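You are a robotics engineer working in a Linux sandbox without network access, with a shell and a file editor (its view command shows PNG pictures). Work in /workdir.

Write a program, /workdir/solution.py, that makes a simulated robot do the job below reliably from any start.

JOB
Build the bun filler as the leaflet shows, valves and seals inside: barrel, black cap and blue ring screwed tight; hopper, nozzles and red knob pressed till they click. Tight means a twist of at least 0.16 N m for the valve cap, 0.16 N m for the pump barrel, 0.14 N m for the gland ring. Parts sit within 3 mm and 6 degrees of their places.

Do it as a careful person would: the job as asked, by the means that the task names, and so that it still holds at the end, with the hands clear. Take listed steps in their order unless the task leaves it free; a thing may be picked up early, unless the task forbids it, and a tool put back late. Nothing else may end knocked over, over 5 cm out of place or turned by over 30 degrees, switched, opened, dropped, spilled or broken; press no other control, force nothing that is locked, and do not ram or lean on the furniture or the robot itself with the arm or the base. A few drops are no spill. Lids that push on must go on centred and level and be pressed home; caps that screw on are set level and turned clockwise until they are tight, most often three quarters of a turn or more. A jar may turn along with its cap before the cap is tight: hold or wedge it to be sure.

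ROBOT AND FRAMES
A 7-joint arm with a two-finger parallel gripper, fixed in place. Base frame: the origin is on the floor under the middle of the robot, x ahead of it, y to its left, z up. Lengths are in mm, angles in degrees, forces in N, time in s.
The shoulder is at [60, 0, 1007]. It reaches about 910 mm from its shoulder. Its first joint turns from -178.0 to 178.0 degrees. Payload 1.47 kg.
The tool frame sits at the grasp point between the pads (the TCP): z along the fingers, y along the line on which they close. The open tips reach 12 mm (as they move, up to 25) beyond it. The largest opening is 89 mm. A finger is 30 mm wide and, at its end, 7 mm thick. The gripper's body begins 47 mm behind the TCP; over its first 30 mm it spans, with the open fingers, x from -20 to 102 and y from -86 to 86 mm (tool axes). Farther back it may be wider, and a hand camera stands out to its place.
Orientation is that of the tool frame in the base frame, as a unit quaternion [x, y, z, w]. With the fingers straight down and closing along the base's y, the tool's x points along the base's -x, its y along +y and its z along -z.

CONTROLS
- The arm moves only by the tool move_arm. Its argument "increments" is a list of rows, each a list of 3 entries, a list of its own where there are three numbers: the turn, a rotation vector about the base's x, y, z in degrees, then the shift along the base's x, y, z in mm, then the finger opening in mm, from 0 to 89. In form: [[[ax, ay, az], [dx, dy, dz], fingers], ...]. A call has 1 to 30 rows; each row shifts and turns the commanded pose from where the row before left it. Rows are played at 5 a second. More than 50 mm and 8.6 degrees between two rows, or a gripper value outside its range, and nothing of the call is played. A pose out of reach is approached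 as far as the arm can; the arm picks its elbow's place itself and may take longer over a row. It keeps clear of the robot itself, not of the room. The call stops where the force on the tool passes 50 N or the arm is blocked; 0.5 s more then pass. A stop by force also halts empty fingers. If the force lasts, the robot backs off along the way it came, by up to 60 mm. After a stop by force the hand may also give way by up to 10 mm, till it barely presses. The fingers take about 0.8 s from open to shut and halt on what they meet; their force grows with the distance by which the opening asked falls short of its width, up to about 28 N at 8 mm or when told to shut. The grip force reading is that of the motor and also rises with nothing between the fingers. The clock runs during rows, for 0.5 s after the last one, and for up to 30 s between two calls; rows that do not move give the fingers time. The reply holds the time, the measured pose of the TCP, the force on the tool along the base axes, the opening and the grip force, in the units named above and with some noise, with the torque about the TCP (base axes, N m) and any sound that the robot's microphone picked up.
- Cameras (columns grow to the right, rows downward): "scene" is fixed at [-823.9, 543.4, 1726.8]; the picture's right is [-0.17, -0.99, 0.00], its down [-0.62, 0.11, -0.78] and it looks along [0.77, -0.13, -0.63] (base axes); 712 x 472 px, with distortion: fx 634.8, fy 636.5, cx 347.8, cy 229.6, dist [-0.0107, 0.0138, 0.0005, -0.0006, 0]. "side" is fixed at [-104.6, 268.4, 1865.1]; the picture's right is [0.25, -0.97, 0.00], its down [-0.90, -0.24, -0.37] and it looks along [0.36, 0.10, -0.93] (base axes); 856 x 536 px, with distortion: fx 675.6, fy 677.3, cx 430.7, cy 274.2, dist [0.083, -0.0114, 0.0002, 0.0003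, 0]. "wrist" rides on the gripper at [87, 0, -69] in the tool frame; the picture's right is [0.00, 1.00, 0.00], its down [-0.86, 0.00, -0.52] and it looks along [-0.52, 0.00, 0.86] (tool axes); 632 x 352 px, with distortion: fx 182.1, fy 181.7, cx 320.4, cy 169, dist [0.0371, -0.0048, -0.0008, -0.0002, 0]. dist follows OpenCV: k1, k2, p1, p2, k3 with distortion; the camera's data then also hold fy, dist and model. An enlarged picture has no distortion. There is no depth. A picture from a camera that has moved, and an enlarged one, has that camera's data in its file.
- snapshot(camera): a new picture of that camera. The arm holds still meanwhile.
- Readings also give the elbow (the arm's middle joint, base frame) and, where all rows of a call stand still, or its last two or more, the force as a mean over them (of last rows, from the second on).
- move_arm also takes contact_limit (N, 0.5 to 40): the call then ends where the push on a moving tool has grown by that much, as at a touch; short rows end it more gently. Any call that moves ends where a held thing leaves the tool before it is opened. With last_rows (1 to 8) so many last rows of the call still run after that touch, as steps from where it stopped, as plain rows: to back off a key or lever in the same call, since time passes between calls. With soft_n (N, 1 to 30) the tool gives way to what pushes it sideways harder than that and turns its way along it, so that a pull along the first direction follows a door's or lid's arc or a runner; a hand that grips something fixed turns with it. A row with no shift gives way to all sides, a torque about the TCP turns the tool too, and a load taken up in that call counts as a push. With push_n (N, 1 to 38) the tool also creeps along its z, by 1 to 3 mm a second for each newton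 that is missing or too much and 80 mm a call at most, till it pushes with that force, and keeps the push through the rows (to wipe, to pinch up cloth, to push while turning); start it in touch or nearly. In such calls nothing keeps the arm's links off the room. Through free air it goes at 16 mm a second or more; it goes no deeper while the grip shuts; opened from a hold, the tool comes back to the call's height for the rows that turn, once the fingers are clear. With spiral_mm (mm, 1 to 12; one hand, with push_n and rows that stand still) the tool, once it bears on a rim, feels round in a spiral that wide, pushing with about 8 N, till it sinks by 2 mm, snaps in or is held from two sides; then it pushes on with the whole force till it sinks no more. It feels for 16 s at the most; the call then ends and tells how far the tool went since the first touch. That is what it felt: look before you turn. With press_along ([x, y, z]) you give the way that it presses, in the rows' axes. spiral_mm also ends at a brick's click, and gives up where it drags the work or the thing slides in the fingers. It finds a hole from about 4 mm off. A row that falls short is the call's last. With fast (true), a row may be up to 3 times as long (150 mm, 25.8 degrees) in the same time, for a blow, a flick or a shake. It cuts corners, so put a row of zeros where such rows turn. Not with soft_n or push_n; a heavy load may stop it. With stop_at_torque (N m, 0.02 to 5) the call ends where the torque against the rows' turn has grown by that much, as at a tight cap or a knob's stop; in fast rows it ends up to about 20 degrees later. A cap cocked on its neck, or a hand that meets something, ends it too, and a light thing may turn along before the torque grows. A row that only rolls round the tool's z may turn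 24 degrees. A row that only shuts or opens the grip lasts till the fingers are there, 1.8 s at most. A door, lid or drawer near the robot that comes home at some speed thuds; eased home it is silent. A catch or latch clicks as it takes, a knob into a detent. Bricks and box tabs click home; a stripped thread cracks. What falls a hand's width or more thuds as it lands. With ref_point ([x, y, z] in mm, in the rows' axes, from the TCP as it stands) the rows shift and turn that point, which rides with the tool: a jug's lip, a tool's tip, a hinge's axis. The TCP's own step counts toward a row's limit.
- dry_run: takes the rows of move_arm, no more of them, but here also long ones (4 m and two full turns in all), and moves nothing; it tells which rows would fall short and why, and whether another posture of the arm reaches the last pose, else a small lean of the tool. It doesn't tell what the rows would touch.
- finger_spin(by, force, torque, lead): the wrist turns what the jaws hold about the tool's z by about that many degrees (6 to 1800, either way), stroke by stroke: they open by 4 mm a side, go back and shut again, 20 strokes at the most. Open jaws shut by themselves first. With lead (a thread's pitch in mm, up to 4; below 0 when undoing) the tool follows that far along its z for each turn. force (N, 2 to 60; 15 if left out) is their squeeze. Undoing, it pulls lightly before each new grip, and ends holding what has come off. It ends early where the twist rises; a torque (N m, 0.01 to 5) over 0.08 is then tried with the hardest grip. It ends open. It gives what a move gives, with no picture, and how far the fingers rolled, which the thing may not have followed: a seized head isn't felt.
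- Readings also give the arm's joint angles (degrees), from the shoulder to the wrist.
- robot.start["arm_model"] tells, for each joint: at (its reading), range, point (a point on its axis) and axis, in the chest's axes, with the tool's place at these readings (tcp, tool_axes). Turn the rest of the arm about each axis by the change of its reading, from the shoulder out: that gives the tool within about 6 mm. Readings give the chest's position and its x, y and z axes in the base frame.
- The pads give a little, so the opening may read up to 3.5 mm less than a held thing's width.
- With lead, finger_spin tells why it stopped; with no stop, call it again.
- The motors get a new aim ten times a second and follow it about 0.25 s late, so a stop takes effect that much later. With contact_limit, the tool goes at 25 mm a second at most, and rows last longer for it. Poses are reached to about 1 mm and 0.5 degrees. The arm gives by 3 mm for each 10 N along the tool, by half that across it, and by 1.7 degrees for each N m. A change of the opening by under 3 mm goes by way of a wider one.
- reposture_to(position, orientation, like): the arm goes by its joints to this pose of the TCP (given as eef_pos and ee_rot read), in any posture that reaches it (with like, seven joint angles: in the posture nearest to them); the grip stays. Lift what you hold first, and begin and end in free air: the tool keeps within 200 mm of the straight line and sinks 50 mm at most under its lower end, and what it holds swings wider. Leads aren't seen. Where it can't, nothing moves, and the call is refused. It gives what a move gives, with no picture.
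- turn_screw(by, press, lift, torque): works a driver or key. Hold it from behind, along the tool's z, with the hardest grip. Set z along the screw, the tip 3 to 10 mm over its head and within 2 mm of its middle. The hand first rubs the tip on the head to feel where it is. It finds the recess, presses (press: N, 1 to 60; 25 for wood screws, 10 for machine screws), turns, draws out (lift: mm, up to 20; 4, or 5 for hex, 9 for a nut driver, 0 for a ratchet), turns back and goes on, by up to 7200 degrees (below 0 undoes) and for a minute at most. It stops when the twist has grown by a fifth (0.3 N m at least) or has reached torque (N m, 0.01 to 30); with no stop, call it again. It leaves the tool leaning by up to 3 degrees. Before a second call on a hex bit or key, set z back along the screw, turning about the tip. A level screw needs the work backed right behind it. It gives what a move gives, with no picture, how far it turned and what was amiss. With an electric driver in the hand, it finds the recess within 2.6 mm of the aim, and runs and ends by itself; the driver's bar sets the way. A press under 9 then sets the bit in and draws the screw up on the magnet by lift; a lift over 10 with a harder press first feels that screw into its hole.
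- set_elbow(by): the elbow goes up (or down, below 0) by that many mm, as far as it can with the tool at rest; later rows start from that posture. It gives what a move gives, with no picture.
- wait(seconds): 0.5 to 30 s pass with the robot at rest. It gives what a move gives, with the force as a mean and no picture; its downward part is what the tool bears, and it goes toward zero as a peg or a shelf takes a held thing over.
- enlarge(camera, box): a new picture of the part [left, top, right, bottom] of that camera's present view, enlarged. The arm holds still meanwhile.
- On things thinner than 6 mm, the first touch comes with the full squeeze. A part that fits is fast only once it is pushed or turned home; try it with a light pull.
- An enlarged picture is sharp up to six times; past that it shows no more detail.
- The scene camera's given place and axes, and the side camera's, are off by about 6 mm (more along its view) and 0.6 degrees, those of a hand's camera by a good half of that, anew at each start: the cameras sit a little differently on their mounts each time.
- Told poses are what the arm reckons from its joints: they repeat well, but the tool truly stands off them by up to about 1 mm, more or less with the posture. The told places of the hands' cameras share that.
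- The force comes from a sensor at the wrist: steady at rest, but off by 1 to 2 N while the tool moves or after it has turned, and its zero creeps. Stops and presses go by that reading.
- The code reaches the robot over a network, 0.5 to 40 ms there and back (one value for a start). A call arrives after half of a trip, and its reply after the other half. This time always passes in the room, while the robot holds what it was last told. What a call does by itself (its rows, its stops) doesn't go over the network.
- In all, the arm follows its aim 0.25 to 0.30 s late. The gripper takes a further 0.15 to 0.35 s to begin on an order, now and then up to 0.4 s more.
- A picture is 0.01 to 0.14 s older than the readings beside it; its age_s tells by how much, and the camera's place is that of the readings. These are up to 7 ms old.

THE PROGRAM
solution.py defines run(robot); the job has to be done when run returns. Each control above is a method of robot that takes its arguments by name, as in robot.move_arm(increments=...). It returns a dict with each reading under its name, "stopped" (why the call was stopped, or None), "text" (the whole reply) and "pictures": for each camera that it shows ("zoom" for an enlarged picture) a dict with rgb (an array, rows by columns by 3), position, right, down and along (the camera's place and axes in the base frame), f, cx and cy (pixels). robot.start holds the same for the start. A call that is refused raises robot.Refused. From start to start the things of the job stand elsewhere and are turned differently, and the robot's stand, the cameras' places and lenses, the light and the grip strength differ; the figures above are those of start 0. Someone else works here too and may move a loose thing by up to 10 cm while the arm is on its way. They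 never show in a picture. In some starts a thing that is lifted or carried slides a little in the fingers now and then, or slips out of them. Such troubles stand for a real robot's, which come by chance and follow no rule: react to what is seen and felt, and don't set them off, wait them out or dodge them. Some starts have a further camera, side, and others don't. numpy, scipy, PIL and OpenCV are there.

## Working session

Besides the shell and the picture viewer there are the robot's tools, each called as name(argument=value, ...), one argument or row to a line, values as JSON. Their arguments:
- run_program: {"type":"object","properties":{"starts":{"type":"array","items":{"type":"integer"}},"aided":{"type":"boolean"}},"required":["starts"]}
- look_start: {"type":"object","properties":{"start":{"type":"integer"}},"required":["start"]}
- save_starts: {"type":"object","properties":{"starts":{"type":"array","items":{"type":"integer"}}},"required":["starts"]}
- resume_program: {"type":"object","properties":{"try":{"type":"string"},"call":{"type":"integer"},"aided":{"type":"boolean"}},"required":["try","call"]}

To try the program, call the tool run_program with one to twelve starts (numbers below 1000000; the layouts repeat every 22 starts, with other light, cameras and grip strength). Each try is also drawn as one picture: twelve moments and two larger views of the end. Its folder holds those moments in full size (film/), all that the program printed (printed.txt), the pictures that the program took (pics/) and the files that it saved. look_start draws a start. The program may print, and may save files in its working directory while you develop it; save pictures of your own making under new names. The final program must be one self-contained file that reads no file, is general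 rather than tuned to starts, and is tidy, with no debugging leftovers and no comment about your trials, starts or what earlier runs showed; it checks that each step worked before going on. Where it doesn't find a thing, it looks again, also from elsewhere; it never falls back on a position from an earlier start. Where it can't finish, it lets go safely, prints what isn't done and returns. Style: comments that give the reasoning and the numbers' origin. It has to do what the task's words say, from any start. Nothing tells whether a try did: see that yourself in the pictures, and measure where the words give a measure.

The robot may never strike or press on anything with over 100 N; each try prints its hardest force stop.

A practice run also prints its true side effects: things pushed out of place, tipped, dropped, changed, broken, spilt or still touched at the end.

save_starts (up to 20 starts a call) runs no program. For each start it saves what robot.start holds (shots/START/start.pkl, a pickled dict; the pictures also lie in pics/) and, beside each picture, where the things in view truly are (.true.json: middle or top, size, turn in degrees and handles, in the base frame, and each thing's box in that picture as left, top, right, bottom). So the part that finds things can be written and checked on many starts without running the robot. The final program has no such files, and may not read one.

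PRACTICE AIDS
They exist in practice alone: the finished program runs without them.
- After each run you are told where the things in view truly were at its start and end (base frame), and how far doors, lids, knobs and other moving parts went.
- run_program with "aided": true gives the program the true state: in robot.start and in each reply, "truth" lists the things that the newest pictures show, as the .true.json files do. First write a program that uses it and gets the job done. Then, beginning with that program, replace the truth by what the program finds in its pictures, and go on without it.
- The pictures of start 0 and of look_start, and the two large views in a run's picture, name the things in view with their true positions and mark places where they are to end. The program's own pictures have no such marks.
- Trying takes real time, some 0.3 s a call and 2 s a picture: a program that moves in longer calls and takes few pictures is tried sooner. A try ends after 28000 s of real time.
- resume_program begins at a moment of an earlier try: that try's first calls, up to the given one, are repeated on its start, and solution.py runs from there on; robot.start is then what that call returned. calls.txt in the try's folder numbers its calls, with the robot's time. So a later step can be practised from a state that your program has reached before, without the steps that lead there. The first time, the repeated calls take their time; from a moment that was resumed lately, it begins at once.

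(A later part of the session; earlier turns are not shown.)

run_program(
  starts=[44,45,46,47,48,49,50,51,52,53],
  aided=true,
)

```text
start 44: the program ran to its end; ended at 56 s after 63 calls; force stops 0; side effects: none; picture: runs/009_start44/film.png
truly, at the start (base frame, mm): bun filler base middle [334.0, 444.0, 776.0], turned -57.0 degrees; poppet valve middle [625.0, 156.0, 766.0], turned 89.0 degrees; sealing ring middle [-4.0, 577.0, 758.0], turned -49.0 degrees; poppet valve middle [387.0, 76.0, 758.0], turned -146.0 degrees; sealing ring middle [48.0, 516.0, 758.0], turned -49.0 degrees; pump piston middle [594.0, 242.0, 810.0], turned -43.0 degrees; hopper lid middle [127.0, 570.0, 764.0], turned -49.0 degrees; filling nozzle middle [579.0, -26.0, 747.0], turned 26.0 degrees; filling nozzle middle [270.0, 198.0, 777.0], turned -51.0 degrees; valve cap middle [611.0, 104.0, 763.0], turned 12.0 degrees; pump barrel middle [255.0, 265.0, 785.0], turned -64.0 degrees; gland ring middle [460.0, 67.0, 754.0], turned 33.0 degrees; plunger knob middle [648.0, 436.0, 753.0], turned 159.0 degrees; custard hopper middle [-53.0, 708.0, 795.0], turned 56.0 degrees; grey parts board middle [88.0, 623.0, 749.0], turned -49.0 degrees; bun filler leaflet middle [437.0, 636.0, 873.0], turned -45.0 degrees
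truly, at the end (base frame, mm): bun filler base middle [334.0, 444.0, 776.0], turned -57.0 degrees; poppet valve middle [625.0, 156.0, 766.0], turned 89.0 degrees; sealing ring middle [-4.0, 577.0, 758.0], turned -49.0 degrees; poppet valve middle [387.0, 76.0, 758.0], turned -146.0 degrees; sealing ring middle [48.0, 516.0, 758.0], turned -49.0 degrees; pump piston middle [594.0, 242.0, 810.0], turned -43.0 degrees; hopper lid middle [127.0, 570.0, 764.0], turned -49.0 degrees; filling nozzle middle [579.0, -26.0, 747.0], turned 26.0 degrees; filling nozzle middle [270.0, 198.0, 777.0], turned -51.0 degrees; valve cap middle [611.0, 104.0, 763.0], turned 12.0 degrees; pump barrel middle [255.0, 265.0, 785.0], turned -64.0 degrees; gland ring middle [460.0, 67.0, 754.0], turned 33.0 degrees; plunger knob middle [648.0, 436.0, 753.0], turned 159.0 degrees; custard hopper middle [-53.0, 708.0, 795.0], turned 56.0 degrees; bun filler leaflet middle [437.0, 636.0, 873.0], turned -45.0 degrees; grey parts board middle [88.0, 623.0, 749.0], turned -49.0 degrees

start 45: the program ran to its end; ended at 63 s after 65 calls; force stops 0; side effects: none; picture: runs/009_start45/film.png
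truly, at the start (base frame, mm): bun filler base middle [378.0, 426.0, 776.0], turned 121.0 degrees; poppet valve middle [563.0, 185.0, 766.0], turned 59.0 degrees; sealing ring middle [33.0, 555.0, 758.0], turned -48.0 degrees; poppet valve middle [721.0, 434.0, 758.0], turned -73.0 degrees; sealing ring middle [87.0, 495.0, 758.0], turned -48.0 degrees; pump piston middle [639.0, 283.0, 810.0], turned -43.0 degrees; hopper lid middle [165.0, 551.0, 764.0], turned -48.0 degrees; filling nozzle middle [703.0, 271.0, 785.0], turned 40.0 degrees; filling nozzle middle [517.0, 273.0, 785.0], turned -154.0 degrees; valve cap middle [458.0, 116.0, 755.0], turned 14.0 degrees; pump barrel middle [282.0, 302.0, 785.0], turned -52.0 degrees; gland ring middle [636.0, 39.0, 748.0], turned -89.0 degrees; plunger knob middle [572.0, 266.0, 760.0], turned 127.0 degrees; custard hopper middle [221.0, 835.0, 795.0], turned -72.0 degrees; grey fittings board middle [577.0, 231.0, 749.0], turned -43.0 degrees
truly, at the end (base frame, mm): bun filler base middle [378.0, 426.0, 776.0], turned 121.0 degrees; poppet valve middle [563.0, 185.0, 766.0], turned 59.0 degrees; sealing ring middle [33.0, 555.0, 758.0], turned -48.0 degrees; poppet valve middle [721.0, 434.0, 758.0], turned -73.0 degrees; sealing ring middle [87.0, 495.0, 758.0], turned -48.0 degrees; pump piston middle [639.0, 283.0, 810.0], turned -43.0 degrees; hopper lid middle [165.0, 551.0, 764.0], turned -48.0 degrees; filling nozzle middle [703.0, 271.0, 785.0], turned 40.0 degrees; filling nozzle middle [517.0, 273.0, 785.0], turned -154.0 degrees; valve cap middle [458.0, 116.0, 755.0], turned 14.0 degrees; pump barrel middle [282.0, 302.0, 785.0], turned -52.0 degrees; gland ring middle [636.0, 39.0, 748.0],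 turned -89.0 degrees; plunger knob middle [572.0, 266.0, 760.0], turned 127.0 degrees; custard hopper middle [221.0, 835.0, 795.0], turned -72.0 degrees; bun filler leaflet middle [549.0, 641.0, 873.0], turned -43.0 degrees; grey fittings board middle [577.0, 231.0, 749.0], turned -43.0 degrees

start 46: the program ran to its end; ended at 53 s after 63 calls; force stops 0; side effects: none; picture: runs/009_start46/film.png
truly, at the start (base frame, mm): bun filler base middle [312.0, 417.0, 776.0], turned 48.0 degrees; poppet valve middle [726.0, 272.0, 766.0], turned 37.0 degrees; sealing ring middle [51.0, 593.0, 758.0], turned -49.0 degrees; poppet valve middle [506.0, 54.0, 758.0], turned 162.0 degrees; sealing ring middle [104.0, 532.0, 758.0], turned -49.0 degrees; pump piston middle [665.0, 274.0, 810.0], turned -42.0 degrees; hopper lid middle [203.0, 580.0, 764.0], turned -162.0 degrees; filling nozzle middle [424.0, 361.0, 777.0], turned -63.0 degrees; filling nozzle middle [542.0, 138.0, 785.0], turned -21.0 degrees; valve cap middle [549.0, 198.0, 763.0], turned -119.0 degrees; pump barrel middle [668.0, 114.0, 793.0], turned 174.0 degrees; gland ring middle [575.0, -6.0, 748.0], turned 101.0 degrees; plunger knob middle [521.0, 398.0, 753.0], turned -14.0 degrees; custard hopper middle [215.0, 791.0, 795.0], turned 134.0 degrees; grey parts board middle [143.0, 639.0, 749.0], turned -49.0 degrees
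truly, at the end (base frame, mm): bun filler base middle [312.0, 417.0, 776.0], turned 48.0 degrees; poppet valve middle [726.0, 272.0, 766.0], turned 37.0 degrees; sealing ring middle [51.0, 593.0, 758.0], turned -49.0 degrees; poppet valve middle [506.0, 54.0, 758.0], turned 162.0 degrees; sealing ring middle [104.0, 532.0, 758.0], turned -49.0 degrees; pump piston middle [665.0, 274.0, 810.0], turned -42.0 degrees; hopper lid middle [203.0, 580.0, 764.0], turned -162.0 degrees; filling nozzle middle [424.0, 361.0, 777.0], turned -63.0 degrees; filling nozzle middle [542.0, 138.0, 785.0], turned -21.0 degrees; valve cap middle [549.0, 198.0, 763.0], turned -119.0 degrees; pump barrel middle [668.0, 114.0, 793.0], turned 174.0 degrees; gland ring middle [575.0, -6.0, 748.0], turned 101.0 degrees; plunger knob middle [521.0, 398.0, 753.0], turned -14.0 degrees; custard hopper middle [215.0, 791.0, 795.0], turned 134.0 degrees; bun filler leaflet middle [555.0, 631.0, 873.0], turned -46.0 degrees; grey parts board middle [143.0, 639.0, 749.0], turned -49.0 degrees

start 47: the program ran to its end; ended at 52 s after 63 calls; force stops 0; side effects: none; picture: runs/009_start47/film.png
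truly, at the start (base frame, mm): bun filler base middle [433.0, 569.0, 776.0], turned -63.0 degrees; poppet valve middle [641.0, 101.0, 758.0], turned 127.0 degrees; sealing ring middle [107.0, 676.0, 758.0], turned -44.0 degrees; poppet valve middle [374.0, 433.0, 758.0], turned -16.0 degrees; sealing ring middle [164.0, 620.0, 758.0], turned -44.0 degrees; pump piston middle [666.0, 376.0, 810.0], turned -45.0 degrees; hopper lid middle [239.0, 680.0, 764.0], turned -44.0 degrees; filling nozzle middle [627.0, 416.0, 785.0], turned 154.0 degrees; filling nozzle middle [343.0, 407.0, 777.0], turned -7.0 degrees; valve cap middle [685.0, 453.0, 759.0], turned -101.0 degrees; pump barrel middle [569.0, 292.0, 793.0], turned 150.0 degrees; gland ring middle [500.0, 194.0, 748.0], turned 32.0 degrees; plunger knob middle [733.0, 198.0, 753.0], turned -72.0 degrees; custard hopper middle [246.0, 489.0, 795.0], turned 48.0 degrees; grey parts board middle [195.0, 730.0, 749.0], turned -44.0 degrees
truly, at the end (base frame, mm): bun filler base middle [433.0, 569.0, 776.0], turned -63.0 degrees; poppet valve middle [641.0, 101.0, 758.0], turned 127.0 degrees; sealing ring middle [107.0, 676.0, 758.0], turned -44.0 degrees; poppet valve middle [374.0, 433.0, 758.0], turned -16.0 degrees; sealing ring middle [164.0, 620.0, 758.0], turned -44.0 degrees; pump piston middle [666.0, 376.0, 810.0], turned -45.0 degrees; hopper lid middle [239.0, 680.0, 764.0], turned -44.0 degrees; filling nozzle middle [627.0, 416.0, 785.0], turned 154.0 degrees; filling nozzle middle [343.0, 407.0, 777.0], turned -7.0 degrees; valve cap middle [685.0, 453.0, 759.0], turned -101.0 degrees; pump barrel middle [569.0, 292.0, 793.0], turned 150.0 degrees; gland ring middle [500.0, 194.0, 748.0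], turned 32.0 degrees; plunger knob middle [733.0, 198.0, 753.0], turned -72.0 degrees; custard hopper middle [246.0, 489.0, 795.0], turned 48.0 degrees; bun filler leaflet middle [641.0, 699.0, 873.0], turned -44.0 degrees; grey parts board middle [195.0, 730.0, 749.0], turned -44.0 degrees

start 48: the program ran to its end; ended at 55 s after 63 calls; force stops 0; side effects: none; picture: runs/009_start48/film.png
truly, at the start (base frame, mm): bun filler base middle [438.0, 506.0, 776.0], turned -40.0 degrees; poppet valve middle [622.0, 315.0, 766.0], turned 29.0 degrees; sealing ring middle [88.0, 588.0, 758.0], turned -41.0 degrees; poppet valve middle [759.0, 264.0, 766.0], turned -36.0 degrees; sealing ring middle [148.0, 535.0, 758.0], turned -41.0 degrees; pump piston middle [666.0, 305.0, 810.0], turned -45.0 degrees; hopper lid middle [219.0, 600.0, 764.0], turned -41.0 degrees; filling nozzle middle [454.0, 224.0, 785.0], turned 35.0 degrees; filling nozzle middle [392.0, 376.0, 777.0], turned 138.0 degrees; valve cap middle [616.0, 155.0, 763.0], turned 124.0 degrees; pump barrel middle [317.0, 423.0, 785.0], turned -136.0 degrees; gland ring middle [721.0, 99.0, 748.0], turned -129.0 degrees; plunger knob middle [626.0, 382.0, 760.0], turned -46.0 degrees; custard hopper middle [241.0, 802.0, 795.0], turned -10.0 degrees
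truly, at the end (base frame, mm): bun filler base middle [438.0, 506.0, 776.0], turned -40.0 degrees; poppet valve middle [622.0, 315.0, 766.0], turned 29.0 degrees; sealing ring middle [88.0, 588.0, 758.0], turned -41.0 degrees; poppet valve middle [759.0, 264.0, 766.0], turned -36.0 degrees; sealing ring middle [148.0, 535.0, 758.0], turned -41.0 degrees; pump piston middle [666.0, 305.0, 810.0], turned -45.0 degrees; hopper lid middle [219.0, 600.0, 764.0], turned -41.0 degrees; filling nozzle middle [454.0, 224.0, 785.0], turned 35.0 degrees; filling nozzle middle [392.0, 376.0, 777.0], turned 138.0 degrees; valve cap middle [616.0, 155.0, 763.0], turned 124.0 degrees; pump barrel middle [317.0, 423.0, 785.0], turned -136.0 degrees; gland ring middle [721.0, 99.0, 748.0], turned -129.0 degrees; plunger knob middle [626.0, 382.0, 760.0], turned -46.0 degrees; custard hopper middle [241.0, 802.0, 795.0], turned -10.0 degrees; bun filler leaflet middle [646.0, 651.0, 873.0], turned -53.0 degrees; grey fittings board middle [603.0, 256.0, 749.0], turned -45.0 degrees

start 49: the program ran to its end; ended at 52 s after 63 calls; force stops 0; side effects: none; picture: runs/009_start49/film.png
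truly, at the start (base frame, mm): bun filler base middle [411.0, 477.0, 776.0], turned 11.0 degrees; poppet valve middle [692.0, 116.0, 758.0], turned 94.0 degrees; sealing ring middle [112.0, 604.0, 758.0], turned -43.0 degrees; poppet valve middle [340.0, 283.0, 758.0], turned -29.0 degrees; sealing ring middle [170.0, 549.0, 758.0], turned -43.0 degrees; pump piston middle [678.0, 332.0, 810.0], turned -46.0 degrees; hopper lid middle [56.0, 707.0, 763.0], turned -33.0 degrees; filling nozzle middle [612.0, 166.0, 785.0], turned -115.0 degrees; filling nozzle middle [703.0, 218.0, 785.0], turned -94.0 degrees; valve cap middle [762.0, 252.0, 763.0], turned -101.0 degrees; pump barrel middle [397.0, 237.0, 785.0], turned 92.0 degrees; gland ring middle [651.0, 391.0, 756.0], turned -63.0 degrees; plunger knob middle [516.0, 128.0, 753.0], turned -38.0 degrees; custard hopper middle [181.0, 806.0, 803.0], turned 123.0 degrees; grey fittings board middle [614.0, 283.0, 749.0], turned -46.0 degrees
truly, at the end (base frame, mm): bun filler base middle [411.0, 477.0, 776.0], turned 11.0 degrees; poppet valve middle [692.0, 116.0, 758.0], turned 94.0 degrees; sealing ring middle [112.0, 604.0, 758.0], turned -43.0 degrees; poppet valve middle [340.0, 283.0, 758.0], turned -29.0 degrees; sealing ring middle [170.0, 549.0, 758.0], turned -43.0 degrees; pump piston middle [678.0, 332.0, 810.0], turned -46.0 degrees; hopper lid middle [56.0, 707.0, 763.0], turned -33.0 degrees; filling nozzle middle [612.0, 166.0, 785.0], turned -115.0 degrees; filling nozzle middle [703.0, 218.0, 785.0], turned -94.0 degrees; valve cap middle [762.0, 252.0, 763.0], turned -101.0 degrees; pump barrel middle [397.0, 237.0, 785.0], turned 92.0 degrees; gland ring middle [651.0, 391.0, 756.0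], turned -63.0 degrees; plunger knob middle [516.0, 128.0, 753.0], turned -38.0 degrees; custard hopper middle [181.0, 806.0, 803.0], turned 123.0 degrees; bun filler leaflet middle [608.0, 697.0, 873.0], turned -43.0 degrees; grey fittings board middle [614.0, 283.0, 749.0], turned -46.0 degrees

start 50: the program ran to its end; ended at 54 s after 63 calls; force stops 0; side effects: none; picture: runs/009_start50/film.png
truly, at the start (base frame, mm): bun filler base middle [490.0, 376.0, 776.0], turned 53.0 degrees; poppet valve middle [756.0, 307.0, 758.0], turned -129.0 degrees; sealing ring middle [155.0, 568.0, 758.0], turned -40.0 degrees; poppet valve middle [363.0, 276.0, 758.0], turned 60.0 degrees; sealing ring middle [216.0, 517.0, 758.0], turned -40.0 degrees; pump piston middle [704.0, 240.0, 810.0], turned -42.0 degrees; hopper lid middle [307.0, 671.0, 764.0], turned 159.0 degrees; filling nozzle middle [711.0, 366.0, 777.0], turned -100.0 degrees; filling nozzle middle [533.0, 186.0, 785.0], turned 5.0 degrees; valve cap middle [476.0, 119.0, 756.0], turned -38.0 degrees; pump barrel middle [661.0, 119.0, 793.0], turned -173.0 degrees; gland ring middle [861.0, 138.0, 748.0], turned 141.0 degrees; plunger knob middle [742.0, 153.0, 760.0], turned 99.0 degrees; custard hopper middle [129.0, 773.0, 780.0], turned -120.0 degrees; grey parts board middle [239.0, 629.0, 749.0], turned -40.0 degrees
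truly, at the end (base frame, mm): bun filler base middle [490.0, 376.0, 776.0], turned 53.0 degrees; poppet valve middle [756.0, 307.0, 758.0], turned -129.0 degrees; sealing ring middle [155.0, 568.0, 758.0], turned -40.0 degrees; poppet valve middle [363.0, 276.0, 758.0], turned 60.0 degrees; sealing ring middle [216.0, 517.0, 758.0], turned -40.0 degrees; pump piston middle [704.0, 240.0, 810.0], turned -42.0 degrees; hopper lid middle [307.0, 671.0, 764.0], turned 159.0 degrees; filling nozzle middle [711.0, 366.0, 777.0], turned -100.0 degrees; filling nozzle middle [533.0, 186.0, 785.0], turned 5.0 degrees; valve cap middle [476.0, 119.0, 756.0], turned -38.0 degrees; pump barrel middle [661.0, 119.0, 793.0], turned -173.0 degrees; gland ring middle [861.0, 138.0, 748.0], turned 141.0 degrees; plunger knob middle [742.0, 153.0, 760.0], turned 99.0 degrees; custard hopper middle [129.0, 773.0, 780.0], turned -120.0 degrees; bun filler leaflet middle [711.0, 575.0, 873.0], turned -51.0 degrees; grey fittings board middle [643.0, 188.0, 749.0], turned -42.0 degrees

start 51: the program ran to its end; ended at 56 s after 63 calls; force stops 0; side effects: none; picture: runs/009_start51/film.png
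truly, at the start (base frame, mm): bun filler base middle [517.0, 254.0, 776.0], turned 111.0 degrees; poppet valve middle [334.0, 165.0, 758.0], turned -16.0 degrees; sealing ring middle [349.0, 574.0, 758.0], turned -81.0 degrees; poppet valve middle [344.0, 271.0, 758.0], turned -36.0 degrees; sealing ring middle [361.0, 495.0, 758.0], turned -81.0 degrees; pump piston middle [525.0, -40.0, 810.0], turned -86.0 degrees; hopper lid middle [503.0, 534.0, 764.0], turned 10.0 degrees; filling nozzle middle [372.0, -2.0, 785.0], turned 118.0 degrees; filling nozzle middle [545.0, -146.0, 785.0], turned -155.0 degrees; valve cap middle [473.0, -66.0, 763.0], turned -145.0 degrees; pump barrel middle [347.0, 80.0, 793.0], turned -119.0 degrees; gland ring middle [634.0, -20.0, 748.0], turned -133.0 degrees; plunger knob middle [707.0, 9.0, 753.0], turned 142.0 degrees; custard hopper middle [587.0, 710.0, 795.0], turned 9.0 degrees; grey fittings board middle [444.0, -36.0, 749.0], turned -86.0 degrees
truly, at the end (base frame, mm): bun filler base middle [517.0, 254.0, 776.0], turned 111.0 degrees; poppet valve middle [334.0, 165.0, 758.0], turned -16.0 degrees; sealing ring middle [349.0, 574.0, 758.0], turned -81.0 degrees; poppet valve middle [344.0, 271.0, 758.0], turned -36.0 degrees; sealing ring middle [361.0, 495.0, 758.0], turned -81.0 degrees; pump piston middle [525.0, -40.0, 810.0], turned -86.0 degrees; hopper lid middle [503.0, 534.0, 764.0], turned 10.0 degrees; filling nozzle middle [372.0, -2.0, 785.0], turned 118.0 degrees; filling nozzle middle [545.0, -146.0, 785.0], turned -155.0 degrees; valve cap middle [473.0, -66.0, 763.0], turned -145.0 degrees; pump barrel middle [347.0, 80.0, 793.0], turned -119.0 degrees; gland ring middle [634.0, -20.0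, 748.0], turned -133.0 degrees; plunger knob middle [707.0, 9.0, 753.0], turned 142.0 degrees; custard hopper middle [587.0, 710.0, 795.0], turned 9.0 degrees; bun filler leaflet middle [738.0, 292.0, 873.0], turned -92.0 degrees; grey fittings board middle [444.0, -36.0, 749.0], turned -86.0 degrees

start 52: the program ran to its end; ended at 54 s after 63 calls; force stops 0; side effects: none; picture: runs/009_start52/film.png
truly, at the start (base frame, mm): bun filler base middle [394.0, 309.0, 776.0], turned -139.0 degrees; poppet valve middle [355.0, -194.0, 758.0], turned -175.0 degrees; sealing ring middle [305.0, 636.0, 758.0], turned -87.0 degrees; poppet valve middle [526.0, 14.0, 766.0], turned 132.0 degrees; sealing ring middle [308.0, 556.0, 758.0], turned -87.0 degrees; pump piston middle [487.0, -5.0, 810.0], turned -90.0 degrees; hopper lid middle [472.0, 562.0, 764.0], turned -62.0 degrees; filling nozzle middle [564.0, 170.0, 777.0], turned 73.0 degrees; filling nozzle middle [447.0, 30.0, 785.0], turned -115.0 degrees; valve cap middle [416.0, -89.0, 763.0], turned 5.0 degrees; pump barrel middle [248.0, 101.0, 785.0], turned 93.0 degrees; gland ring middle [452.0, 139.0, 754.0], turned 15.0 degrees; plunger knob middle [648.0, 6.0, 753.0], turned 25.0 degrees; custard hopper middle [459.0, 726.0, 803.0], turned -113.0 degrees; bun filler leaflet middle [731.0, 306.0, 873.0], turned -78.0 degrees; grey fittings board middle [407.0, 5.0, 749.0], turned -90.0 degrees
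truly, at the end (base frame, mm): bun filler base middle [394.0, 309.0, 776.0], turned -139.0 degrees; poppet valve middle [355.0, -194.0, 758.0], turned -175.0 degrees; sealing ring middle [305.0, 636.0, 758.0], turned -87.0 degrees; poppet valve middle [526.0, 14.0, 766.0], turned 132.0 degrees; sealing ring middle [308.0, 556.0, 758.0], turned -87.0 degrees; pump piston middle [487.0, -5.0, 810.0], turned -90.0 degrees; hopper lid middle [472.0, 562.0, 764.0], turned -62.0 degrees; filling nozzle middle [564.0, 170.0, 777.0], turned 73.0 degrees; filling nozzle middle [447.0, 30.0, 785.0], turned -115.0 degrees; valve cap middle [416.0, -89.0, 763.0], turned 5.0 degrees; pump barrel middle [248.0, 101.0, 785.0], turned 93.0 degrees; gland ring middle [452.0, 139.0, 754.0], turned 15.0 degrees; plunger knob middle [648.0, 6.0, 753.0], turned 25.0 degrees; custard hopper middle [459.0, 726.0, 803.0], turned -113.0 degrees; bun filler leaflet middle [731.0, 306.0, 873.0], turned -78.0 degrees; grey fittings board middle [407.0, 5.0, 749.0], turned -90.0 degrees

start 53: the program ran to its end; ended at 52 s after 63 calls; force stops 0; side effects: none; picture: runs/009_start53/film.png
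truly, at the start (base frame, mm): bun filler base middle [405.0, 397.0, 776.0], turned -45.0 degrees; poppet valve middle [613.0, -26.0, 758.0], turned -147.0 degrees; sealing ring middle [70.0, 542.0, 758.0], turned -39.0 degrees; poppet valve middle [455.0, 477.0, 758.0], turned -179.0 degrees; sealing ring middle [132.0, 491.0, 758.0], turned -39.0 degrees; pump piston middle [666.0, 235.0, 810.0], turned -45.0 degrees; hopper lid middle [194.0, 405.0, 761.0], turned 139.0 degrees; filling nozzle middle [679.0, 185.0, 785.0], turned -124.0 degrees; filling nozzle middle [506.0, 41.0, 777.0], turned 100.0 degrees; valve cap middle [559.0, 381.0, 755.0], turned -11.0 degrees; pump barrel middle [557.0, 254.0, 793.0], turned 26.0 degrees; gland ring middle [449.0, 129.0, 753.0], turned 65.0 degrees; plunger knob middle [747.0, 13.0, 753.0], turned -157.0 degrees; custard hopper middle [158.0, 640.0, 803.0], turned 137.0 degrees
truly, at the end (base frame, mm): bun filler base middle [405.0, 397.0, 776.0], turned -45.0 degrees; poppet valve middle [613.0, -26.0, 758.0], turned -147.0 degrees; sealing ring middle [70.0, 542.0, 758.0], turned -39.0 degrees; poppet valve middle [455.0, 477.0, 758.0], turned -179.0 degrees; sealing ring middle [132.0, 491.0, 758.0], turned -39.0 degrees; pump piston middle [666.0, 235.0, 810.0], turned -45.0 degrees; hopper lid middle [194.0, 405.0, 761.0], turned 139.0 degrees; filling nozzle middle [679.0, 185.0, 785.0], turned -124.0 degrees; filling nozzle middle [506.0, 41.0, 777.0], turned 100.0 degrees; valve cap middle [559.0, 381.0, 755.0], turned -11.0 degrees; pump barrel middle [557.0, 254.0, 793.0], turned 26.0 degrees; gland ring middle [449.0, 129.0, 753.0], turned 65.0 degrees; plunger knob middle [747.0, 13.0, 753.0],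 turned -157.0 degrees; custard hopper middle [158.0, 640.0, 803.0], turned 137.0 degrees; bun filler leaflet middle [618.0, 535.0, 873.0], turned -45.0 degrees; grey fittings board middle [602.0, 185.0, 749.0], turned -45.0 degrees
```

run_program(
  starts=[54,55,56,57,58,59,60,61,62,63],
  aided=true,
)

```text
start 54: the program ran to its end; ended at 56 s after 63 calls; force stops 0; side effects: none; picture: runs/010_start54/film.png
truly, at the start (base frame, mm): bun filler base middle [349.0, 464.0, 776.0], turned 144.0 degrees; poppet valve middle [622.0, 97.0, 747.0], turned 52.0 degrees; sealing ring middle [40.0, 575.0, 758.0], turned -44.0 degrees; poppet valve middle [500.0, 487.0, 758.0], turned -96.0 degrees; sealing ring middle [97.0, 519.0, 758.0], turned -44.0 degrees; pump piston middle [595.0, 305.0, 810.0], turned -45.0 degrees; hopper lid middle [171.0, 580.0, 764.0], turned -44.0 degrees; filling nozzle middle [470.0, 363.0, 785.0], turned -108.0 degrees; filling nozzle middle [377.0, 251.0, 785.0], turned 20.0 degrees; valve cap middle [294.0, 339.0, 755.0], turned 12.0 degrees; pump barrel middle [212.0, 364.0, 785.0], turned -115.0 degrees; gland ring middle [512.0, 45.0, 748.0], turned -5.0 degrees; plunger knob middle [700.0, 194.0, 753.0], turned -59.0 degrees; custard hopper middle [92.0, 729.0, 803.0], turned -160.0 degrees; grey parts board middle [127.0, 630.0, 749.0], turned -44.0 degrees
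truly, at the end (base frame, mm): bun filler base middle [349.0, 464.0, 776.0], turned 144.0 degrees; poppet valve middle [622.0, 97.0, 747.0], turned 52.0 degrees; sealing ring middle [40.0, 575.0, 758.0], turned -44.0 degrees; poppet valve middle [500.0, 487.0, 758.0], turned -96.0 degrees; sealing ring middle [97.0, 519.0, 758.0], turned -44.0 degrees; pump piston middle [595.0, 305.0, 810.0], turned -45.0 degrees; hopper lid middle [171.0, 580.0, 764.0], turned -44.0 degrees; filling nozzle middle [470.0, 363.0, 785.0], turned -108.0 degrees; filling nozzle middle [377.0, 251.0, 785.0], turned 20.0 degrees; valve cap middle [294.0, 339.0, 755.0], turned 12.0 degrees; pump barrel middle [212.0, 364.0, 785.0], turned -115.0 degrees; gland ring middle [512.0, 45.0, 748.0], turned -5.0 degrees; plunger knob middle [700.0, 194.0, 753.0], turned -59.0 degrees; custard hopper middle [92.0, 729.0, 803.0], turned -160.0 degrees; bun filler leaflet middle [527.0, 700.0, 873.0], turned -51.0 degrees; grey fittings board middle [532.0, 256.0, 749.0], turned -45.0 degrees

start 55: the program ran to its end; ended at 57 s after 63 calls; force stops 0; side effects: none; picture: runs/010_start55/film.png
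truly, at the start (base frame, mm): bun filler base middle [440.0, 356.0, 776.0], turned -52.0 degrees; poppet valve middle [233.0, 310.0, 758.0], turned 141.0 degrees; sealing ring middle [134.0, 473.0, 758.0], turned -38.0 degrees; poppet valve middle [545.0, 219.0, 766.0], turned 139.0 degrees; sealing ring middle [197.0, 423.0, 758.0], turned -38.0 degrees; pump piston middle [701.0, 199.0, 810.0], turned -45.0 degrees; hopper lid middle [265.0, 491.0, 764.0], turned -38.0 degrees; filling nozzle middle [610.0, 202.0, 785.0], turned -126.0 degrees; filling nozzle middle [345.0, 217.0, 777.0], turned 136.0 degrees; valve cap middle [755.0, 95.0, 763.0], turned 132.0 degrees; pump barrel middle [781.0, 327.0, 760.0], turned -56.0 degrees; gland ring middle [751.0, -41.0, 748.0], turned -102.0 degrees; plunger knob middle [541.0, 9.0, 753.0], turned 177.0 degrees; custard hopper middle [163.0, 632.0, 803.0], turned 69.0 degrees; grey parts board middle [216.0, 536.0, 749.0], turned -38.0 degrees
truly, at the end (base frame, mm): bun filler base middle [440.0, 356.0, 776.0], turned -52.0 degrees; poppet valve middle [233.0, 310.0, 758.0], turned 141.0 degrees; sealing ring middle [134.0, 473.0, 758.0], turned -38.0 degrees; poppet valve middle [545.0, 219.0, 766.0], turned 139.0 degrees; sealing ring middle [197.0, 423.0, 758.0], turned -38.0 degrees; pump piston middle [701.0, 199.0, 810.0], turned -45.0 degrees; hopper lid middle [265.0, 491.0, 764.0], turned -38.0 degrees; filling nozzle middle [610.0, 202.0, 785.0], turned -126.0 degrees; filling nozzle middle [345.0, 217.0, 777.0], turned 136.0 degrees; valve cap middle [755.0, 95.0, 763.0], turned 132.0 degrees; pump barrel middle [781.0, 327.0, 760.0], turned -56.0 degrees; gland ring middle [751.0, -41.0, 748.0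], turned -102.0 degrees; plunger knob middle [541.0, 9.0, 753.0], turned 177.0 degrees; custard hopper middle [163.0, 632.0, 803.0], turned 69.0 degrees; bun filler leaflet middle [611.0, 549.0, 873.0], turned -48.0 degrees; grey fittings board middle [638.0, 150.0, 749.0], turned -45.0 degrees

start 56: the program ran to its end; ended at 55 s after 63 calls; force stops 0; side effects: none; picture: runs/010_start56/film.png
truly, at the start (base frame, mm): bun filler base middle [381.0, 385.0, 776.0], turned 140.0 degrees; poppet valve middle [694.0, 117.0, 766.0], turned -80.0 degrees; sealing ring middle [71.0, 560.0, 758.0], turned -41.0 degrees; poppet valve middle [340.0, 260.0, 758.0], turned -114.0 degrees; sealing ring middle [131.0, 507.0, 758.0], turned -41.0 degrees; pump piston middle [666.0, 235.0, 810.0], turned -45.0 degrees; hopper lid middle [216.0, 623.0, 764.0], turned -23.0 degrees; filling nozzle middle [716.0, 150.0, 785.0], turned 125.0 degrees; filling nozzle middle [600.0, 303.0, 785.0], turned 55.0 degrees; valve cap middle [625.0, 120.0, 763.0], turned 1.0 degrees; pump barrel middle [581.0, 440.0, 760.0], turned 4.0 degrees; gland ring middle [681.0, -21.0, 748.0], turned 129.0 degrees; plunger knob middle [515.0, 70.0, 757.0], turned 102.0 degrees; custard hopper middle [58.0, 774.0, 780.0], turned 119.0 degrees; grey parts board middle [156.0, 618.0, 749.0], turned -41.0 degrees
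truly, at the end (base frame, mm): bun filler base middle [381.0, 385.0, 776.0], turned 140.0 degrees; poppet valve middle [694.0, 117.0, 766.0], turned -80.0 degrees; sealing ring middle [71.0, 560.0, 758.0], turned -41.0 degrees; poppet valve middle [340.0, 260.0, 758.0], turned -114.0 degrees; sealing ring middle [131.0, 507.0, 758.0], turned -41.0 degrees; pump piston middle [666.0, 235.0, 810.0], turned -45.0 degrees; hopper lid middle [216.0, 623.0, 764.0], turned -23.0 degrees; filling nozzle middle [716.0, 150.0, 785.0], turned 125.0 degrees; filling nozzle middle [600.0, 303.0, 785.0], turned 55.0 degrees; valve cap middle [625.0, 120.0, 763.0], turned 1.0 degrees; pump barrel middle [581.0, 440.0, 760.0], turned 4.0 degrees; gland ring middle [681.0, -21.0, 748.0], turned 129.0 degrees; plunger knob middle [515.0, 70.0, 757.0], turned 102.0 degrees; custard hopper middle [58.0, 774.0, 780.0], turned 119.0 degrees; bun filler leaflet middle [655.0, 584.0, 873.0], turned -46.0 degrees; grey fittings board middle [602.0, 185.0, 749.0], turned -45.0 degrees

start 57: the program ran to its end; ended at 56 s after 63 calls; force stops 0; side effects: none; picture: runs/010_start57/film.png
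truly, at the start (base frame, mm): bun filler base middle [408.0, 446.0, 776.0], turned 53.0 degrees; poppet valve middle [653.0, 100.0, 758.0], turned 119.0 degrees; sealing ring middle [99.0, 619.0, 758.0], turned -32.0 degrees; poppet valve middle [578.0, 463.0, 766.0], turned -121.0 degrees; sealing ring middle [167.0, 576.0, 758.0], turned -32.0 degrees; pump piston middle [631.0, 341.0, 810.0], turned -45.0 degrees; hopper lid middle [272.0, 682.0, 764.0], turned -36.0 degrees; filling nozzle middle [379.0, 210.0, 746.0], turned -42.0 degrees; filling nozzle middle [673.0, 302.0, 785.0], turned -67.0 degrees; valve cap middle [541.0, 93.0, 755.0], turned -36.0 degrees; pump barrel middle [653.0, 220.0, 793.0], turned -166.0 degrees; gland ring middle [576.0, 295.0, 756.0], turned -48.0 degrees; plunger knob middle [580.0, 154.0, 760.0], turned -110.0 degrees; custard hopper middle [110.0, 766.0, 803.0], turned -69.0 degrees; grey fittings board middle [567.0, 291.0, 749.0], turned -45.0 degrees
truly, at the end (base frame, mm): bun filler base middle [408.0, 446.0, 776.0], turned 53.0 degrees; poppet valve middle [653.0, 100.0, 758.0], turned 119.0 degrees; sealing ring middle [99.0, 619.0, 758.0], turned -32.0 degrees; poppet valve middle [578.0, 463.0, 766.0], turned -121.0 degrees; sealing ring middle [167.0, 576.0, 758.0], turned -32.0 degrees; pump piston middle [631.0, 341.0, 810.0], turned -45.0 degrees; hopper lid middle [272.0, 682.0, 764.0], turned -36.0 degrees; filling nozzle middle [379.0, 210.0, 746.0], turned -42.0 degrees; filling nozzle middle [673.0, 302.0, 785.0], turned -67.0 degrees; valve cap middle [541.0, 93.0, 755.0], turned -36.0 degrees; pump barrel middle [653.0, 220.0, 793.0], turned -166.0 degrees; gland ring middle [576.0, 295.0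, 756.0], turned -48.0 degrees; plunger knob middle [580.0, 154.0, 760.0], turned -110.0 degrees; custard hopper middle [110.0, 766.0, 803.0], turned -69.0 degrees; grey fittings board middle [567.0, 291.0, 749.0], turned -45.0 degrees; bun filler leaflet middle [587.0, 732.0, 873.0], turned -38.0 degrees

start 58: the program ran to its end; ended at 52 s after 64 calls; force stops 0; side effects: none; picture: runs/010_start58/film.png
truly, at the start (base frame, mm): bun filler base middle [407.0, 562.0, 776.0], turned 121.0 degrees; poppet valve middle [457.0, 189.0, 758.0], turned -165.0 degrees; sealing ring middle [69.0, 648.0, 758.0], turned -45.0 degrees; poppet valve middle [669.0, 110.0, 758.0], turned -138.0 degrees; sealing ring middle [125.0, 592.0, 758.0], turned -45.0 degrees; pump piston middle [631.0, 341.0, 810.0], turned -45.0 degrees; hopper lid middle [200.0, 651.0, 764.0], turned -45.0 degrees; filling nozzle middle [673.0, 253.0, 785.0], turned 103.0 degrees; filling nozzle middle [409.0, 288.0, 785.0], turned -117.0 degrees; valve cap middle [550.0, 394.0, 763.0], turned 137.0 degrees; pump barrel middle [282.0, 442.0, 785.0], turned -164.0 degrees; gland ring middle [603.0, 455.0, 754.0], turned -50.0 degrees; plunger knob middle [516.0, 268.0, 760.0], turned -164.0 degrees; custard hopper middle [111.0, 752.0, 803.0], turned 130.0 degrees; grey fittings board middle [567.0, 291.0, 749.0], turned -45.0 degrees
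truly, at the end (base frame, mm): bun filler base middle [407.0, 562.0, 776.0], turned 121.0 degrees; poppet valve middle [457.0, 189.0, 758.0], turned -165.0 degrees; sealing ring middle [69.0, 648.0, 758.0], turned -45.0 degrees; poppet valve middle [669.0, 110.0, 758.0], turned -138.0 degrees; sealing ring middle [125.0, 592.0, 758.0], turned -45.0 degrees; pump piston middle [631.0, 341.0, 810.0], turned -45.0 degrees; hopper lid middle [200.0, 651.0, 764.0], turned -45.0 degrees; filling nozzle middle [673.0, 253.0, 785.0], turned 103.0 degrees; filling nozzle middle [409.0, 288.0, 785.0], turned -117.0 degrees; valve cap middle [550.0, 394.0, 763.0], turned 137.0 degrees; pump barrel middle [282.0, 442.0, 785.0], turned -164.0 degrees; gland ring middle [603.0, 455.0, 754.0], turned -50.0 degrees; plunger knob middle [516.0, 268.0, 760.0], turned -164.0 degrees; custard hopper middle [111.0, 752.0, 803.0], turned 130.0 degrees; bun filler leaflet middle [601.0, 694.0, 873.0], turned -47.0 degrees; grey parts board middle [157.0, 701.0, 749.0], turned -45.0 degrees

start 59: the program ran to its end; ended at 58 s after 63 calls; force stops 0; side effects: none; picture: runs/010_start59/film.png
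truly, at the start (base frame, mm): bun filler base middle [371.0, 434.0, 776.0], turned -54.0 degrees; poppet valve middle [232.0, 388.0, 758.0], turned 117.0 degrees; sealing ring middle [47.0, 583.0, 758.0], turned -52.0 degrees; poppet valve middle [459.0, 233.0, 766.0], turned -22.0 degrees; sealing ring middle [96.0, 519.0, 758.0], turned -52.0 degrees; pump piston middle [631.0, 270.0, 810.0], turned -45.0 degrees; hopper lid middle [193.0, 601.0, 764.0], turned -99.0 degrees; filling nozzle middle [589.0, 111.0, 785.0], turned 130.0 degrees; filling nozzle middle [672.0, 60.0, 747.0], turned -153.0 degrees; valve cap middle [488.0, 511.0, 755.0], turned 9.0 degrees; pump barrel middle [393.0, 176.0, 785.0], turned -118.0 degrees; gland ring middle [579.0, 207.0, 756.0], turned 8.0 degrees; plunger knob middle [593.0, 422.0, 753.0], turned -51.0 degrees; custard hopper middle [-12.0, 665.0, 803.0], turned 121.0 degrees; grey parts board middle [141.0, 624.0, 749.0], turned -52.0 degrees
truly, at the end (base frame, mm): bun filler base middle [371.0, 434.0, 776.0], turned -54.0 degrees; poppet valve middle [232.0, 388.0, 758.0], turned 117.0 degrees; sealing ring middle [47.0, 583.0, 758.0], turned -52.0 degrees; poppet valve middle [459.0, 233.0, 766.0], turned -22.0 degrees; sealing ring middle [96.0, 519.0, 758.0], turned -52.0 degrees; pump piston middle [631.0, 270.0, 810.0], turned -45.0 degrees; hopper lid middle [193.0, 601.0, 764.0], turned -99.0 degrees; filling nozzle middle [589.0, 111.0, 785.0], turned 130.0 degrees; filling nozzle middle [672.0, 60.0, 747.0], turned -153.0 degrees; valve cap middle [488.0, 511.0, 755.0], turned 9.0 degrees; pump barrel middle [393.0, 176.0, 785.0], turned -118.0 degrees; gland ring middle [579.0, 207.0, 756.0], turned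 8.0 degrees; plunger knob middle [593.0, 422.0, 753.0], turned -51.0 degrees; custard hopper middle [-12.0, 665.0, 803.0], turned 121.0 degrees; bun filler leaflet middle [589.0, 633.0, 873.0], turned -46.0 degrees; grey fittings board middle [567.0, 220.0, 749.0], turned -45.0 degrees

start 60: the program ran to its end; ended at 58 s after 63 calls; force stops 0; side effects: none; picture: runs/010_start60/film.png
truly, at the start (base frame, mm): bun filler base middle [336.0, 456.0, 776.0], turned -158.0 degrees; poppet valve middle [525.0, 548.0, 758.0], turned -84.0 degrees; sealing ring middle [20.0, 636.0, 758.0], turned -42.0 degrees; poppet valve middle [610.0, 280.0, 766.0], turned -139.0 degrees; sealing ring middle [79.0, 582.0, 758.0], turned -42.0 degrees; pump piston middle [631.0, 341.0, 810.0], turned -45.0 degrees; hopper lid middle [243.0, 709.0, 764.0], turned -48.0 degrees; filling nozzle middle [485.0, 122.0, 777.0], turned 109.0 degrees; filling nozzle middle [750.0, 450.0, 777.0], turned 16.0 degrees; valve cap middle [629.0, 63.0, 755.0], turned 137.0 degrees; pump barrel middle [676.0, 122.0, 785.0], turned 89.0 degrees; gland ring middle [491.0, 382.0, 756.0], turned 127.0 degrees; plunger knob middle [701.0, 257.0, 760.0], turned -68.0 degrees; custard hopper middle [36.0, 791.0, 803.0], turned -48.0 degrees
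truly, at the end (base frame, mm): bun filler base middle [336.0, 456.0, 776.0], turned -158.0 degrees; poppet valve middle [525.0, 548.0, 758.0], turned -84.0 degrees; sealing ring middle [20.0, 636.0, 758.0], turned -42.0 degrees; poppet valve middle [610.0, 280.0, 766.0], turned -139.0 degrees; sealing ring middle [79.0, 582.0, 758.0], turned -42.0 degrees; pump piston middle [631.0, 341.0, 810.0], turned -45.0 degrees; hopper lid middle [243.0, 709.0, 764.0], turned -48.0 degrees; filling nozzle middle [485.0, 122.0, 777.0], turned 109.0 degrees; filling nozzle middle [750.0, 450.0, 777.0], turned 16.0 degrees; valve cap middle [629.0, 63.0, 755.0], turned 137.0 degrees; pump barrel middle [676.0, 122.0, 785.0], turned 89.0 degrees; gland ring middle [491.0, 382.0, 756.0], turned 127.0 degrees; plunger knob middle [701.0, 257.0, 760.0], turned -68.0 degrees; custard hopper middle [36.0, 791.0, 803.0], turned -48.0 degrees; grey fittings board middle [567.0, 291.0, 749.0], turned -45.0 degrees; bun filler leaflet middle [615.0, 671.0, 873.0], turned -38.0 degrees

start 61: the program ran to its end; ended at 54 s after 64 calls; force stops 0; side effects: none; picture: runs/010_start61/film.png
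truly, at the start (base frame, mm): bun filler base middle [340.0, 509.0, 776.0], turned -45.0 degrees; poppet valve middle [472.0, 186.0, 766.0], turned 37.0 degrees; sealing ring middle [2.0, 621.0, 758.0], turned -52.0 degrees; poppet valve middle [463.0, 414.0, 758.0], turned 125.0 degrees; sealing ring middle [52.0, 558.0, 758.0], turned -52.0 degrees; pump piston middle [595.0, 305.0, 810.0], turned -45.0 degrees; hopper lid middle [177.0, 395.0, 756.0], turned -102.0 degrees; filling nozzle middle [648.0, 112.0, 777.0], turned -101.0 degrees; filling nozzle middle [539.0, 348.0, 785.0], turned 167.0 degrees; valve cap middle [434.0, 563.0, 755.0], turned 67.0 degrees; pump barrel middle [313.0, 323.0, 785.0], turned 8.0 degrees; gland ring middle [590.0, 83.0, 748.0], turned -173.0 degrees; plunger knob middle [468.0, 96.0, 753.0], turned 131.0 degrees; custard hopper middle [76.0, 783.0, 803.0], turned 157.0 degrees; grey parts board middle [96.0, 663.0, 749.0], turned -52.0 degrees
truly, at the end (base frame, mm): bun filler base middle [340.0, 509.0, 776.0], turned -45.0 degrees; poppet valve middle [472.0, 186.0, 766.0], turned 37.0 degrees; sealing ring middle [2.0, 621.0, 758.0], turned -52.0 degrees; poppet valve middle [463.0, 414.0, 758.0], turned 125.0 degrees; sealing ring middle [52.0, 558.0, 758.0], turned -52.0 degrees; pump piston middle [595.0, 305.0, 810.0], turned -45.0 degrees; hopper lid middle [177.0, 395.0, 756.0], turned -102.0 degrees; filling nozzle middle [648.0, 112.0, 777.0], turned -101.0 degrees; filling nozzle middle [539.0, 348.0, 785.0], turned 167.0 degrees; valve cap middle [434.0, 563.0, 755.0], turned 67.0 degrees; pump barrel middle [313.0, 323.0, 785.0], turned 8.0 degrees; gland ring middle [590.0, 83.0, 748.0], turned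 -173.0 degrees; plunger knob middle [468.0, 96.0, 753.0], turned 131.0 degrees; custard hopper middle [76.0, 783.0, 803.0], turned 157.0 degrees; bun filler leaflet middle [535.0, 669.0, 873.0], turned -43.0 degrees; grey parts board middle [96.0, 663.0, 749.0], turned -52.0 degrees

start 62: the program ran to its end; ended at 56 s after 63 calls; force stops 0; side effects: none; picture: runs/010_start62/film.png
truly, at the start (base frame, mm): bun filler base middle [456.0, 428.0, 776.0], turned -47.0 degrees; poppet valve middle [663.0, 72.0, 766.0], turned -64.0 degrees; sealing ring middle [141.0, 561.0, 758.0], turned -50.0 degrees; poppet valve middle [271.0, 398.0, 758.0], turned 29.0 degrees; sealing ring middle [193.0, 500.0, 758.0], turned -50.0 degrees; pump piston middle [693.0, 255.0, 810.0], turned -43.0 degrees; hopper lid middle [99.0, 656.0, 764.0], turned -138.0 degrees; filling nozzle middle [296.0, 427.0, 777.0], turned -128.0 degrees; filling nozzle middle [541.0, 60.0, 777.0], turned -142.0 degrees; valve cap middle [356.0, 367.0, 755.0], turned -54.0 degrees; pump barrel middle [544.0, 520.0, 785.0], turned 175.0 degrees; gland ring middle [384.0, 298.0, 748.0], turned 145.0 degrees; plunger knob middle [652.0, 378.0, 757.0], turned 78.0 degrees; custard hopper middle [293.0, 777.0, 795.0], turned -102.0 degrees; grey fittings board middle [631.0, 204.0, 749.0], turned -43.0 degrees
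truly, at the end (base frame, mm): bun filler base middle [456.0, 428.0, 776.0], turned -47.0 degrees; poppet valve middle [663.0, 72.0, 766.0], turned -64.0 degrees; sealing ring middle [141.0, 561.0, 758.0], turned -50.0 degrees; poppet valve middle [271.0, 398.0, 758.0], turned 29.0 degrees; sealing ring middle [193.0, 500.0, 758.0], turned -50.0 degrees; pump piston middle [693.0, 255.0, 810.0], turned -43.0 degrees; hopper lid middle [99.0, 656.0, 764.0], turned -138.0 degrees; filling nozzle middle [296.0, 427.0, 777.0], turned -128.0 degrees; filling nozzle middle [541.0, 60.0, 777.0], turned -142.0 degrees; valve cap middle [356.0, 367.0, 755.0], turned -54.0 degrees; pump barrel middle [544.0, 520.0, 785.0], turned 175.0 degrees; gland ring middle [384.0, 298.0, 748.0], turned 145.0 degrees; plunger knob middle [652.0, 378.0, 757.0], turned 78.0 degrees; custard hopper middle [293.0, 777.0, 795.0], turned -102.0 degrees; bun filler leaflet middle [639.0, 666.0, 873.0], turned -44.0 degrees; grey fittings board middle [631.0, 204.0, 749.0], turned -43.0 degrees

start 63: the program ran to its end; ended at 54 s after 63 calls; force stops 0; side effects: none; picture: runs/010_start63/film.png
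truly, at the start (base frame, mm): bun filler base middle [469.0, 395.0, 776.0], turned -48.0 degrees; poppet valve middle [629.0, 369.0, 758.0], turned 131.0 degrees; sealing ring middle [168.0, 511.0, 758.0], turned -45.0 degrees; poppet valve middle [516.0, 177.0, 766.0], turned 101.0 degrees; sealing ring middle [224.0, 455.0, 758.0], turned -45.0 degrees; pump piston middle [724.0, 206.0, 810.0], turned -43.0 degrees; hopper lid middle [299.0, 514.0, 764.0], turned -45.0 degrees; filling nozzle middle [553.0, 1.0, 777.0], turned 35.0 degrees; filling nozzle middle [630.0, 177.0, 785.0], turned -111.0 degrees; valve cap middle [710.0, -71.0, 755.0], turned 21.0 degrees; pump barrel middle [769.0, 149.0, 793.0], turned 153.0 degrees; gland ring middle [758.0, 65.0, 755.0], turned -160.0 degrees; plunger knob middle [383.0, 242.0, 753.0], turned -81.0 degrees; custard hopper middle [207.0, 691.0, 803.0], turned 165.0 degrees; grey fittings board middle [662.0, 155.0, 749.0], turned -43.0 degrees
truly, at the end (base frame, mm): bun filler base middle [469.0, 395.0, 776.0], turned -48.0 degrees; poppet valve middle [629.0, 369.0, 758.0], turned 131.0 degrees; sealing ring middle [168.0, 511.0, 758.0], turned -45.0 degrees; poppet valve middle [516.0, 177.0, 766.0], turned 101.0 degrees; sealing ring middle [224.0, 455.0, 758.0], turned -45.0 degrees; pump piston middle [724.0, 206.0, 810.0], turned -43.0 degrees; hopper lid middle [299.0, 514.0, 764.0], turned -45.0 degrees; filling nozzle middle [553.0, 1.0, 777.0], turned 35.0 degrees; filling nozzle middle [630.0, 177.0, 785.0], turned -111.0 degrees; valve cap middle [710.0, -71.0, 755.0], turned 21.0 degrees; pump barrel middle [769.0, 149.0, 793.0], turned 153.0 degrees; gland ring middle [758.0, 65.0, 755.0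], turned -160.0 degrees; plunger knob middle [383.0, 242.0, 753.0], turned -81.0 degrees; custard hopper middle [207.0, 691.0, 803.0], turned 165.0 degrees; bun filler leaflet middle [632.0, 591.0, 873.0], turned -54.0 degrees; grey parts board middle [256.0, 564.0, 749.0], turned -45.0 degrees
```

```bash
cd /workdir; cat runs/0{09,10}*/log.txt | grep -v "^\[[-0-9.]*, " | cut -c1-170
```

```text
every row is in reach 55.8 [15.0, 22.4, 45.3, 94.5, -2.8, 76.6, -118.6]
[ 116.  560. 1070.   -0.   -0.   -8.] None [116.   9.   0.  91.   0.  72.  -0.] [65.9, 16.5, 59.1, 90.2, -15.8, 73.6, 10.2] 1254.1 1280.1
[ 53. 534. 971. 120.  13.   8.] None [  48.   19.    0.   91.   12.   79. -129.] [18.1, 22.8, 36.1, 91.2, -0.3, 77.8, -120.1] 1234.8 1260.9
every row is in reach 63.1 [18.1, 22.8, 36.1, 91.2, -0.3, 77.8, -120.1]
every row is in reach 52.6 [16.8, 13.3, 39.9, 103.1, 4.2, 74.8, -123.8]
[ 57. 721. 957.  -0.   0.   0.] out of reach None [54.8, 58.7, 14.2, 30.1, -17.2, 89.4, 21.9] 1116.0 1116.0
[ 63. 734. 977.  53.  -8.   6.] out of reach None [56.3, 62.0, 12.0, 23.6, -15.7, 92.5, 19.2] 1098.8 1098.8
[ 56. 683. 971. 120.  13.   8.] out of reach None [57.8, 59.0, 1.8, 28.5, -5.2, 90.6, 6.2] 1113.0 1113.0
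every row is in reach 51.7 [57.8, 59.0, 1.8, 28.5, -5.2, 90.6, 6.2]
[ 60. 686. 977.  53.  -8.   6.] out of reach None [55.8, 60.0, 10.5, 25.3, -13.0, 98.2, -23.4] 1109.0 1109.0
every row is in reach 55.3 [33.2, 47.9, 31.5, 51.0, -9.4, 92.7, -116.1]
every row is in reach 51.9 [21.8, 38.3, 41.5, 71.5, -11.0, 84.7, -114.2]
every row is in reach 54.4 [12.2, 31.0, 32.8, 78.9, -3.1, 81.7, -118.3]
every row is in reach 56.0 [14.6, 17.7, 10.3, 93.5, 9.4, 77.9, -127.2]
every row is in reach 54.1 [14.4, 4.5, 22.7, 110.8, 10.8, 74.1, -129.3]
every row is in reach 51.9 [18.3, 20.0, 29.9, 93.3, 2.8, 77.0, -122.6]
every row is in reach 55.8 [17.0, 29.3, 46.6, 86.6, -7.7, 79.5, -115.2]
every row is in reach 57.2 [11.8, 18.7, 30.2, 94.9, 3.4, 76.6, -122.8]
every row is in reach 55.2 [18.5, 14.4, 29.0, 100.1, 5.8, 75.3, -125.1]
every row is in reach 56.0 [13.4, 33.8, 46.8, 80.7, -10.6, 81.6, -113.8]
[ 58. 702. 957.   0.   0.   0.] out of reach None [55.7, 62.9, 14.8, 22.4, -13.9, 94.6, 6.2] 1094.8 1094.8
[ 65. 715. 977.  53.  -8.   6.] out of reach None [55.5, 60.6, 14.5, 26.7, -13.8, 92.9, 5.8] 1082.9 1106.2
[ 58. 663. 971. 120.  13.   8.] out of reach None [54.9, 61.0, 10.9, 24.7, -6.5, 96.5, -32.5] 1104.0 1104.0
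every row is in reach 52.2 [54.9, 61.0, 10.9, 24.7, -6.5, 96.5, -32.5]
every row is in reach 57.7 [18.7, 23.0, 36.8, 91.2, -0.5, 77.4, -120.2]
every row is in reach 57.9 [15.0, 26.5, 48.1, 90.7, -6.4, 78.3, -115.8]
[ 61. 583. 971. 120.  13.   8.] None [  56.   30.    0.   75.   12.   84. -128.] [37.2, 32.4, 26.7, 75.1, -1.0, 83.1, -119.7] 1198.8 1228.7
every row is in reach 53.9 [37.2, 32.4, 26.7, 75.1, -1.0, 83.1, -119.7]
every row is in reach 55.7 [16.4, 35.3, 37.7, 74.5, -7.4, 83.5, -115.8]
every row is in reach 54.1 [11.7, 31.0, 36.9, 80.5, -4.8, 80.9, -117.5]
```

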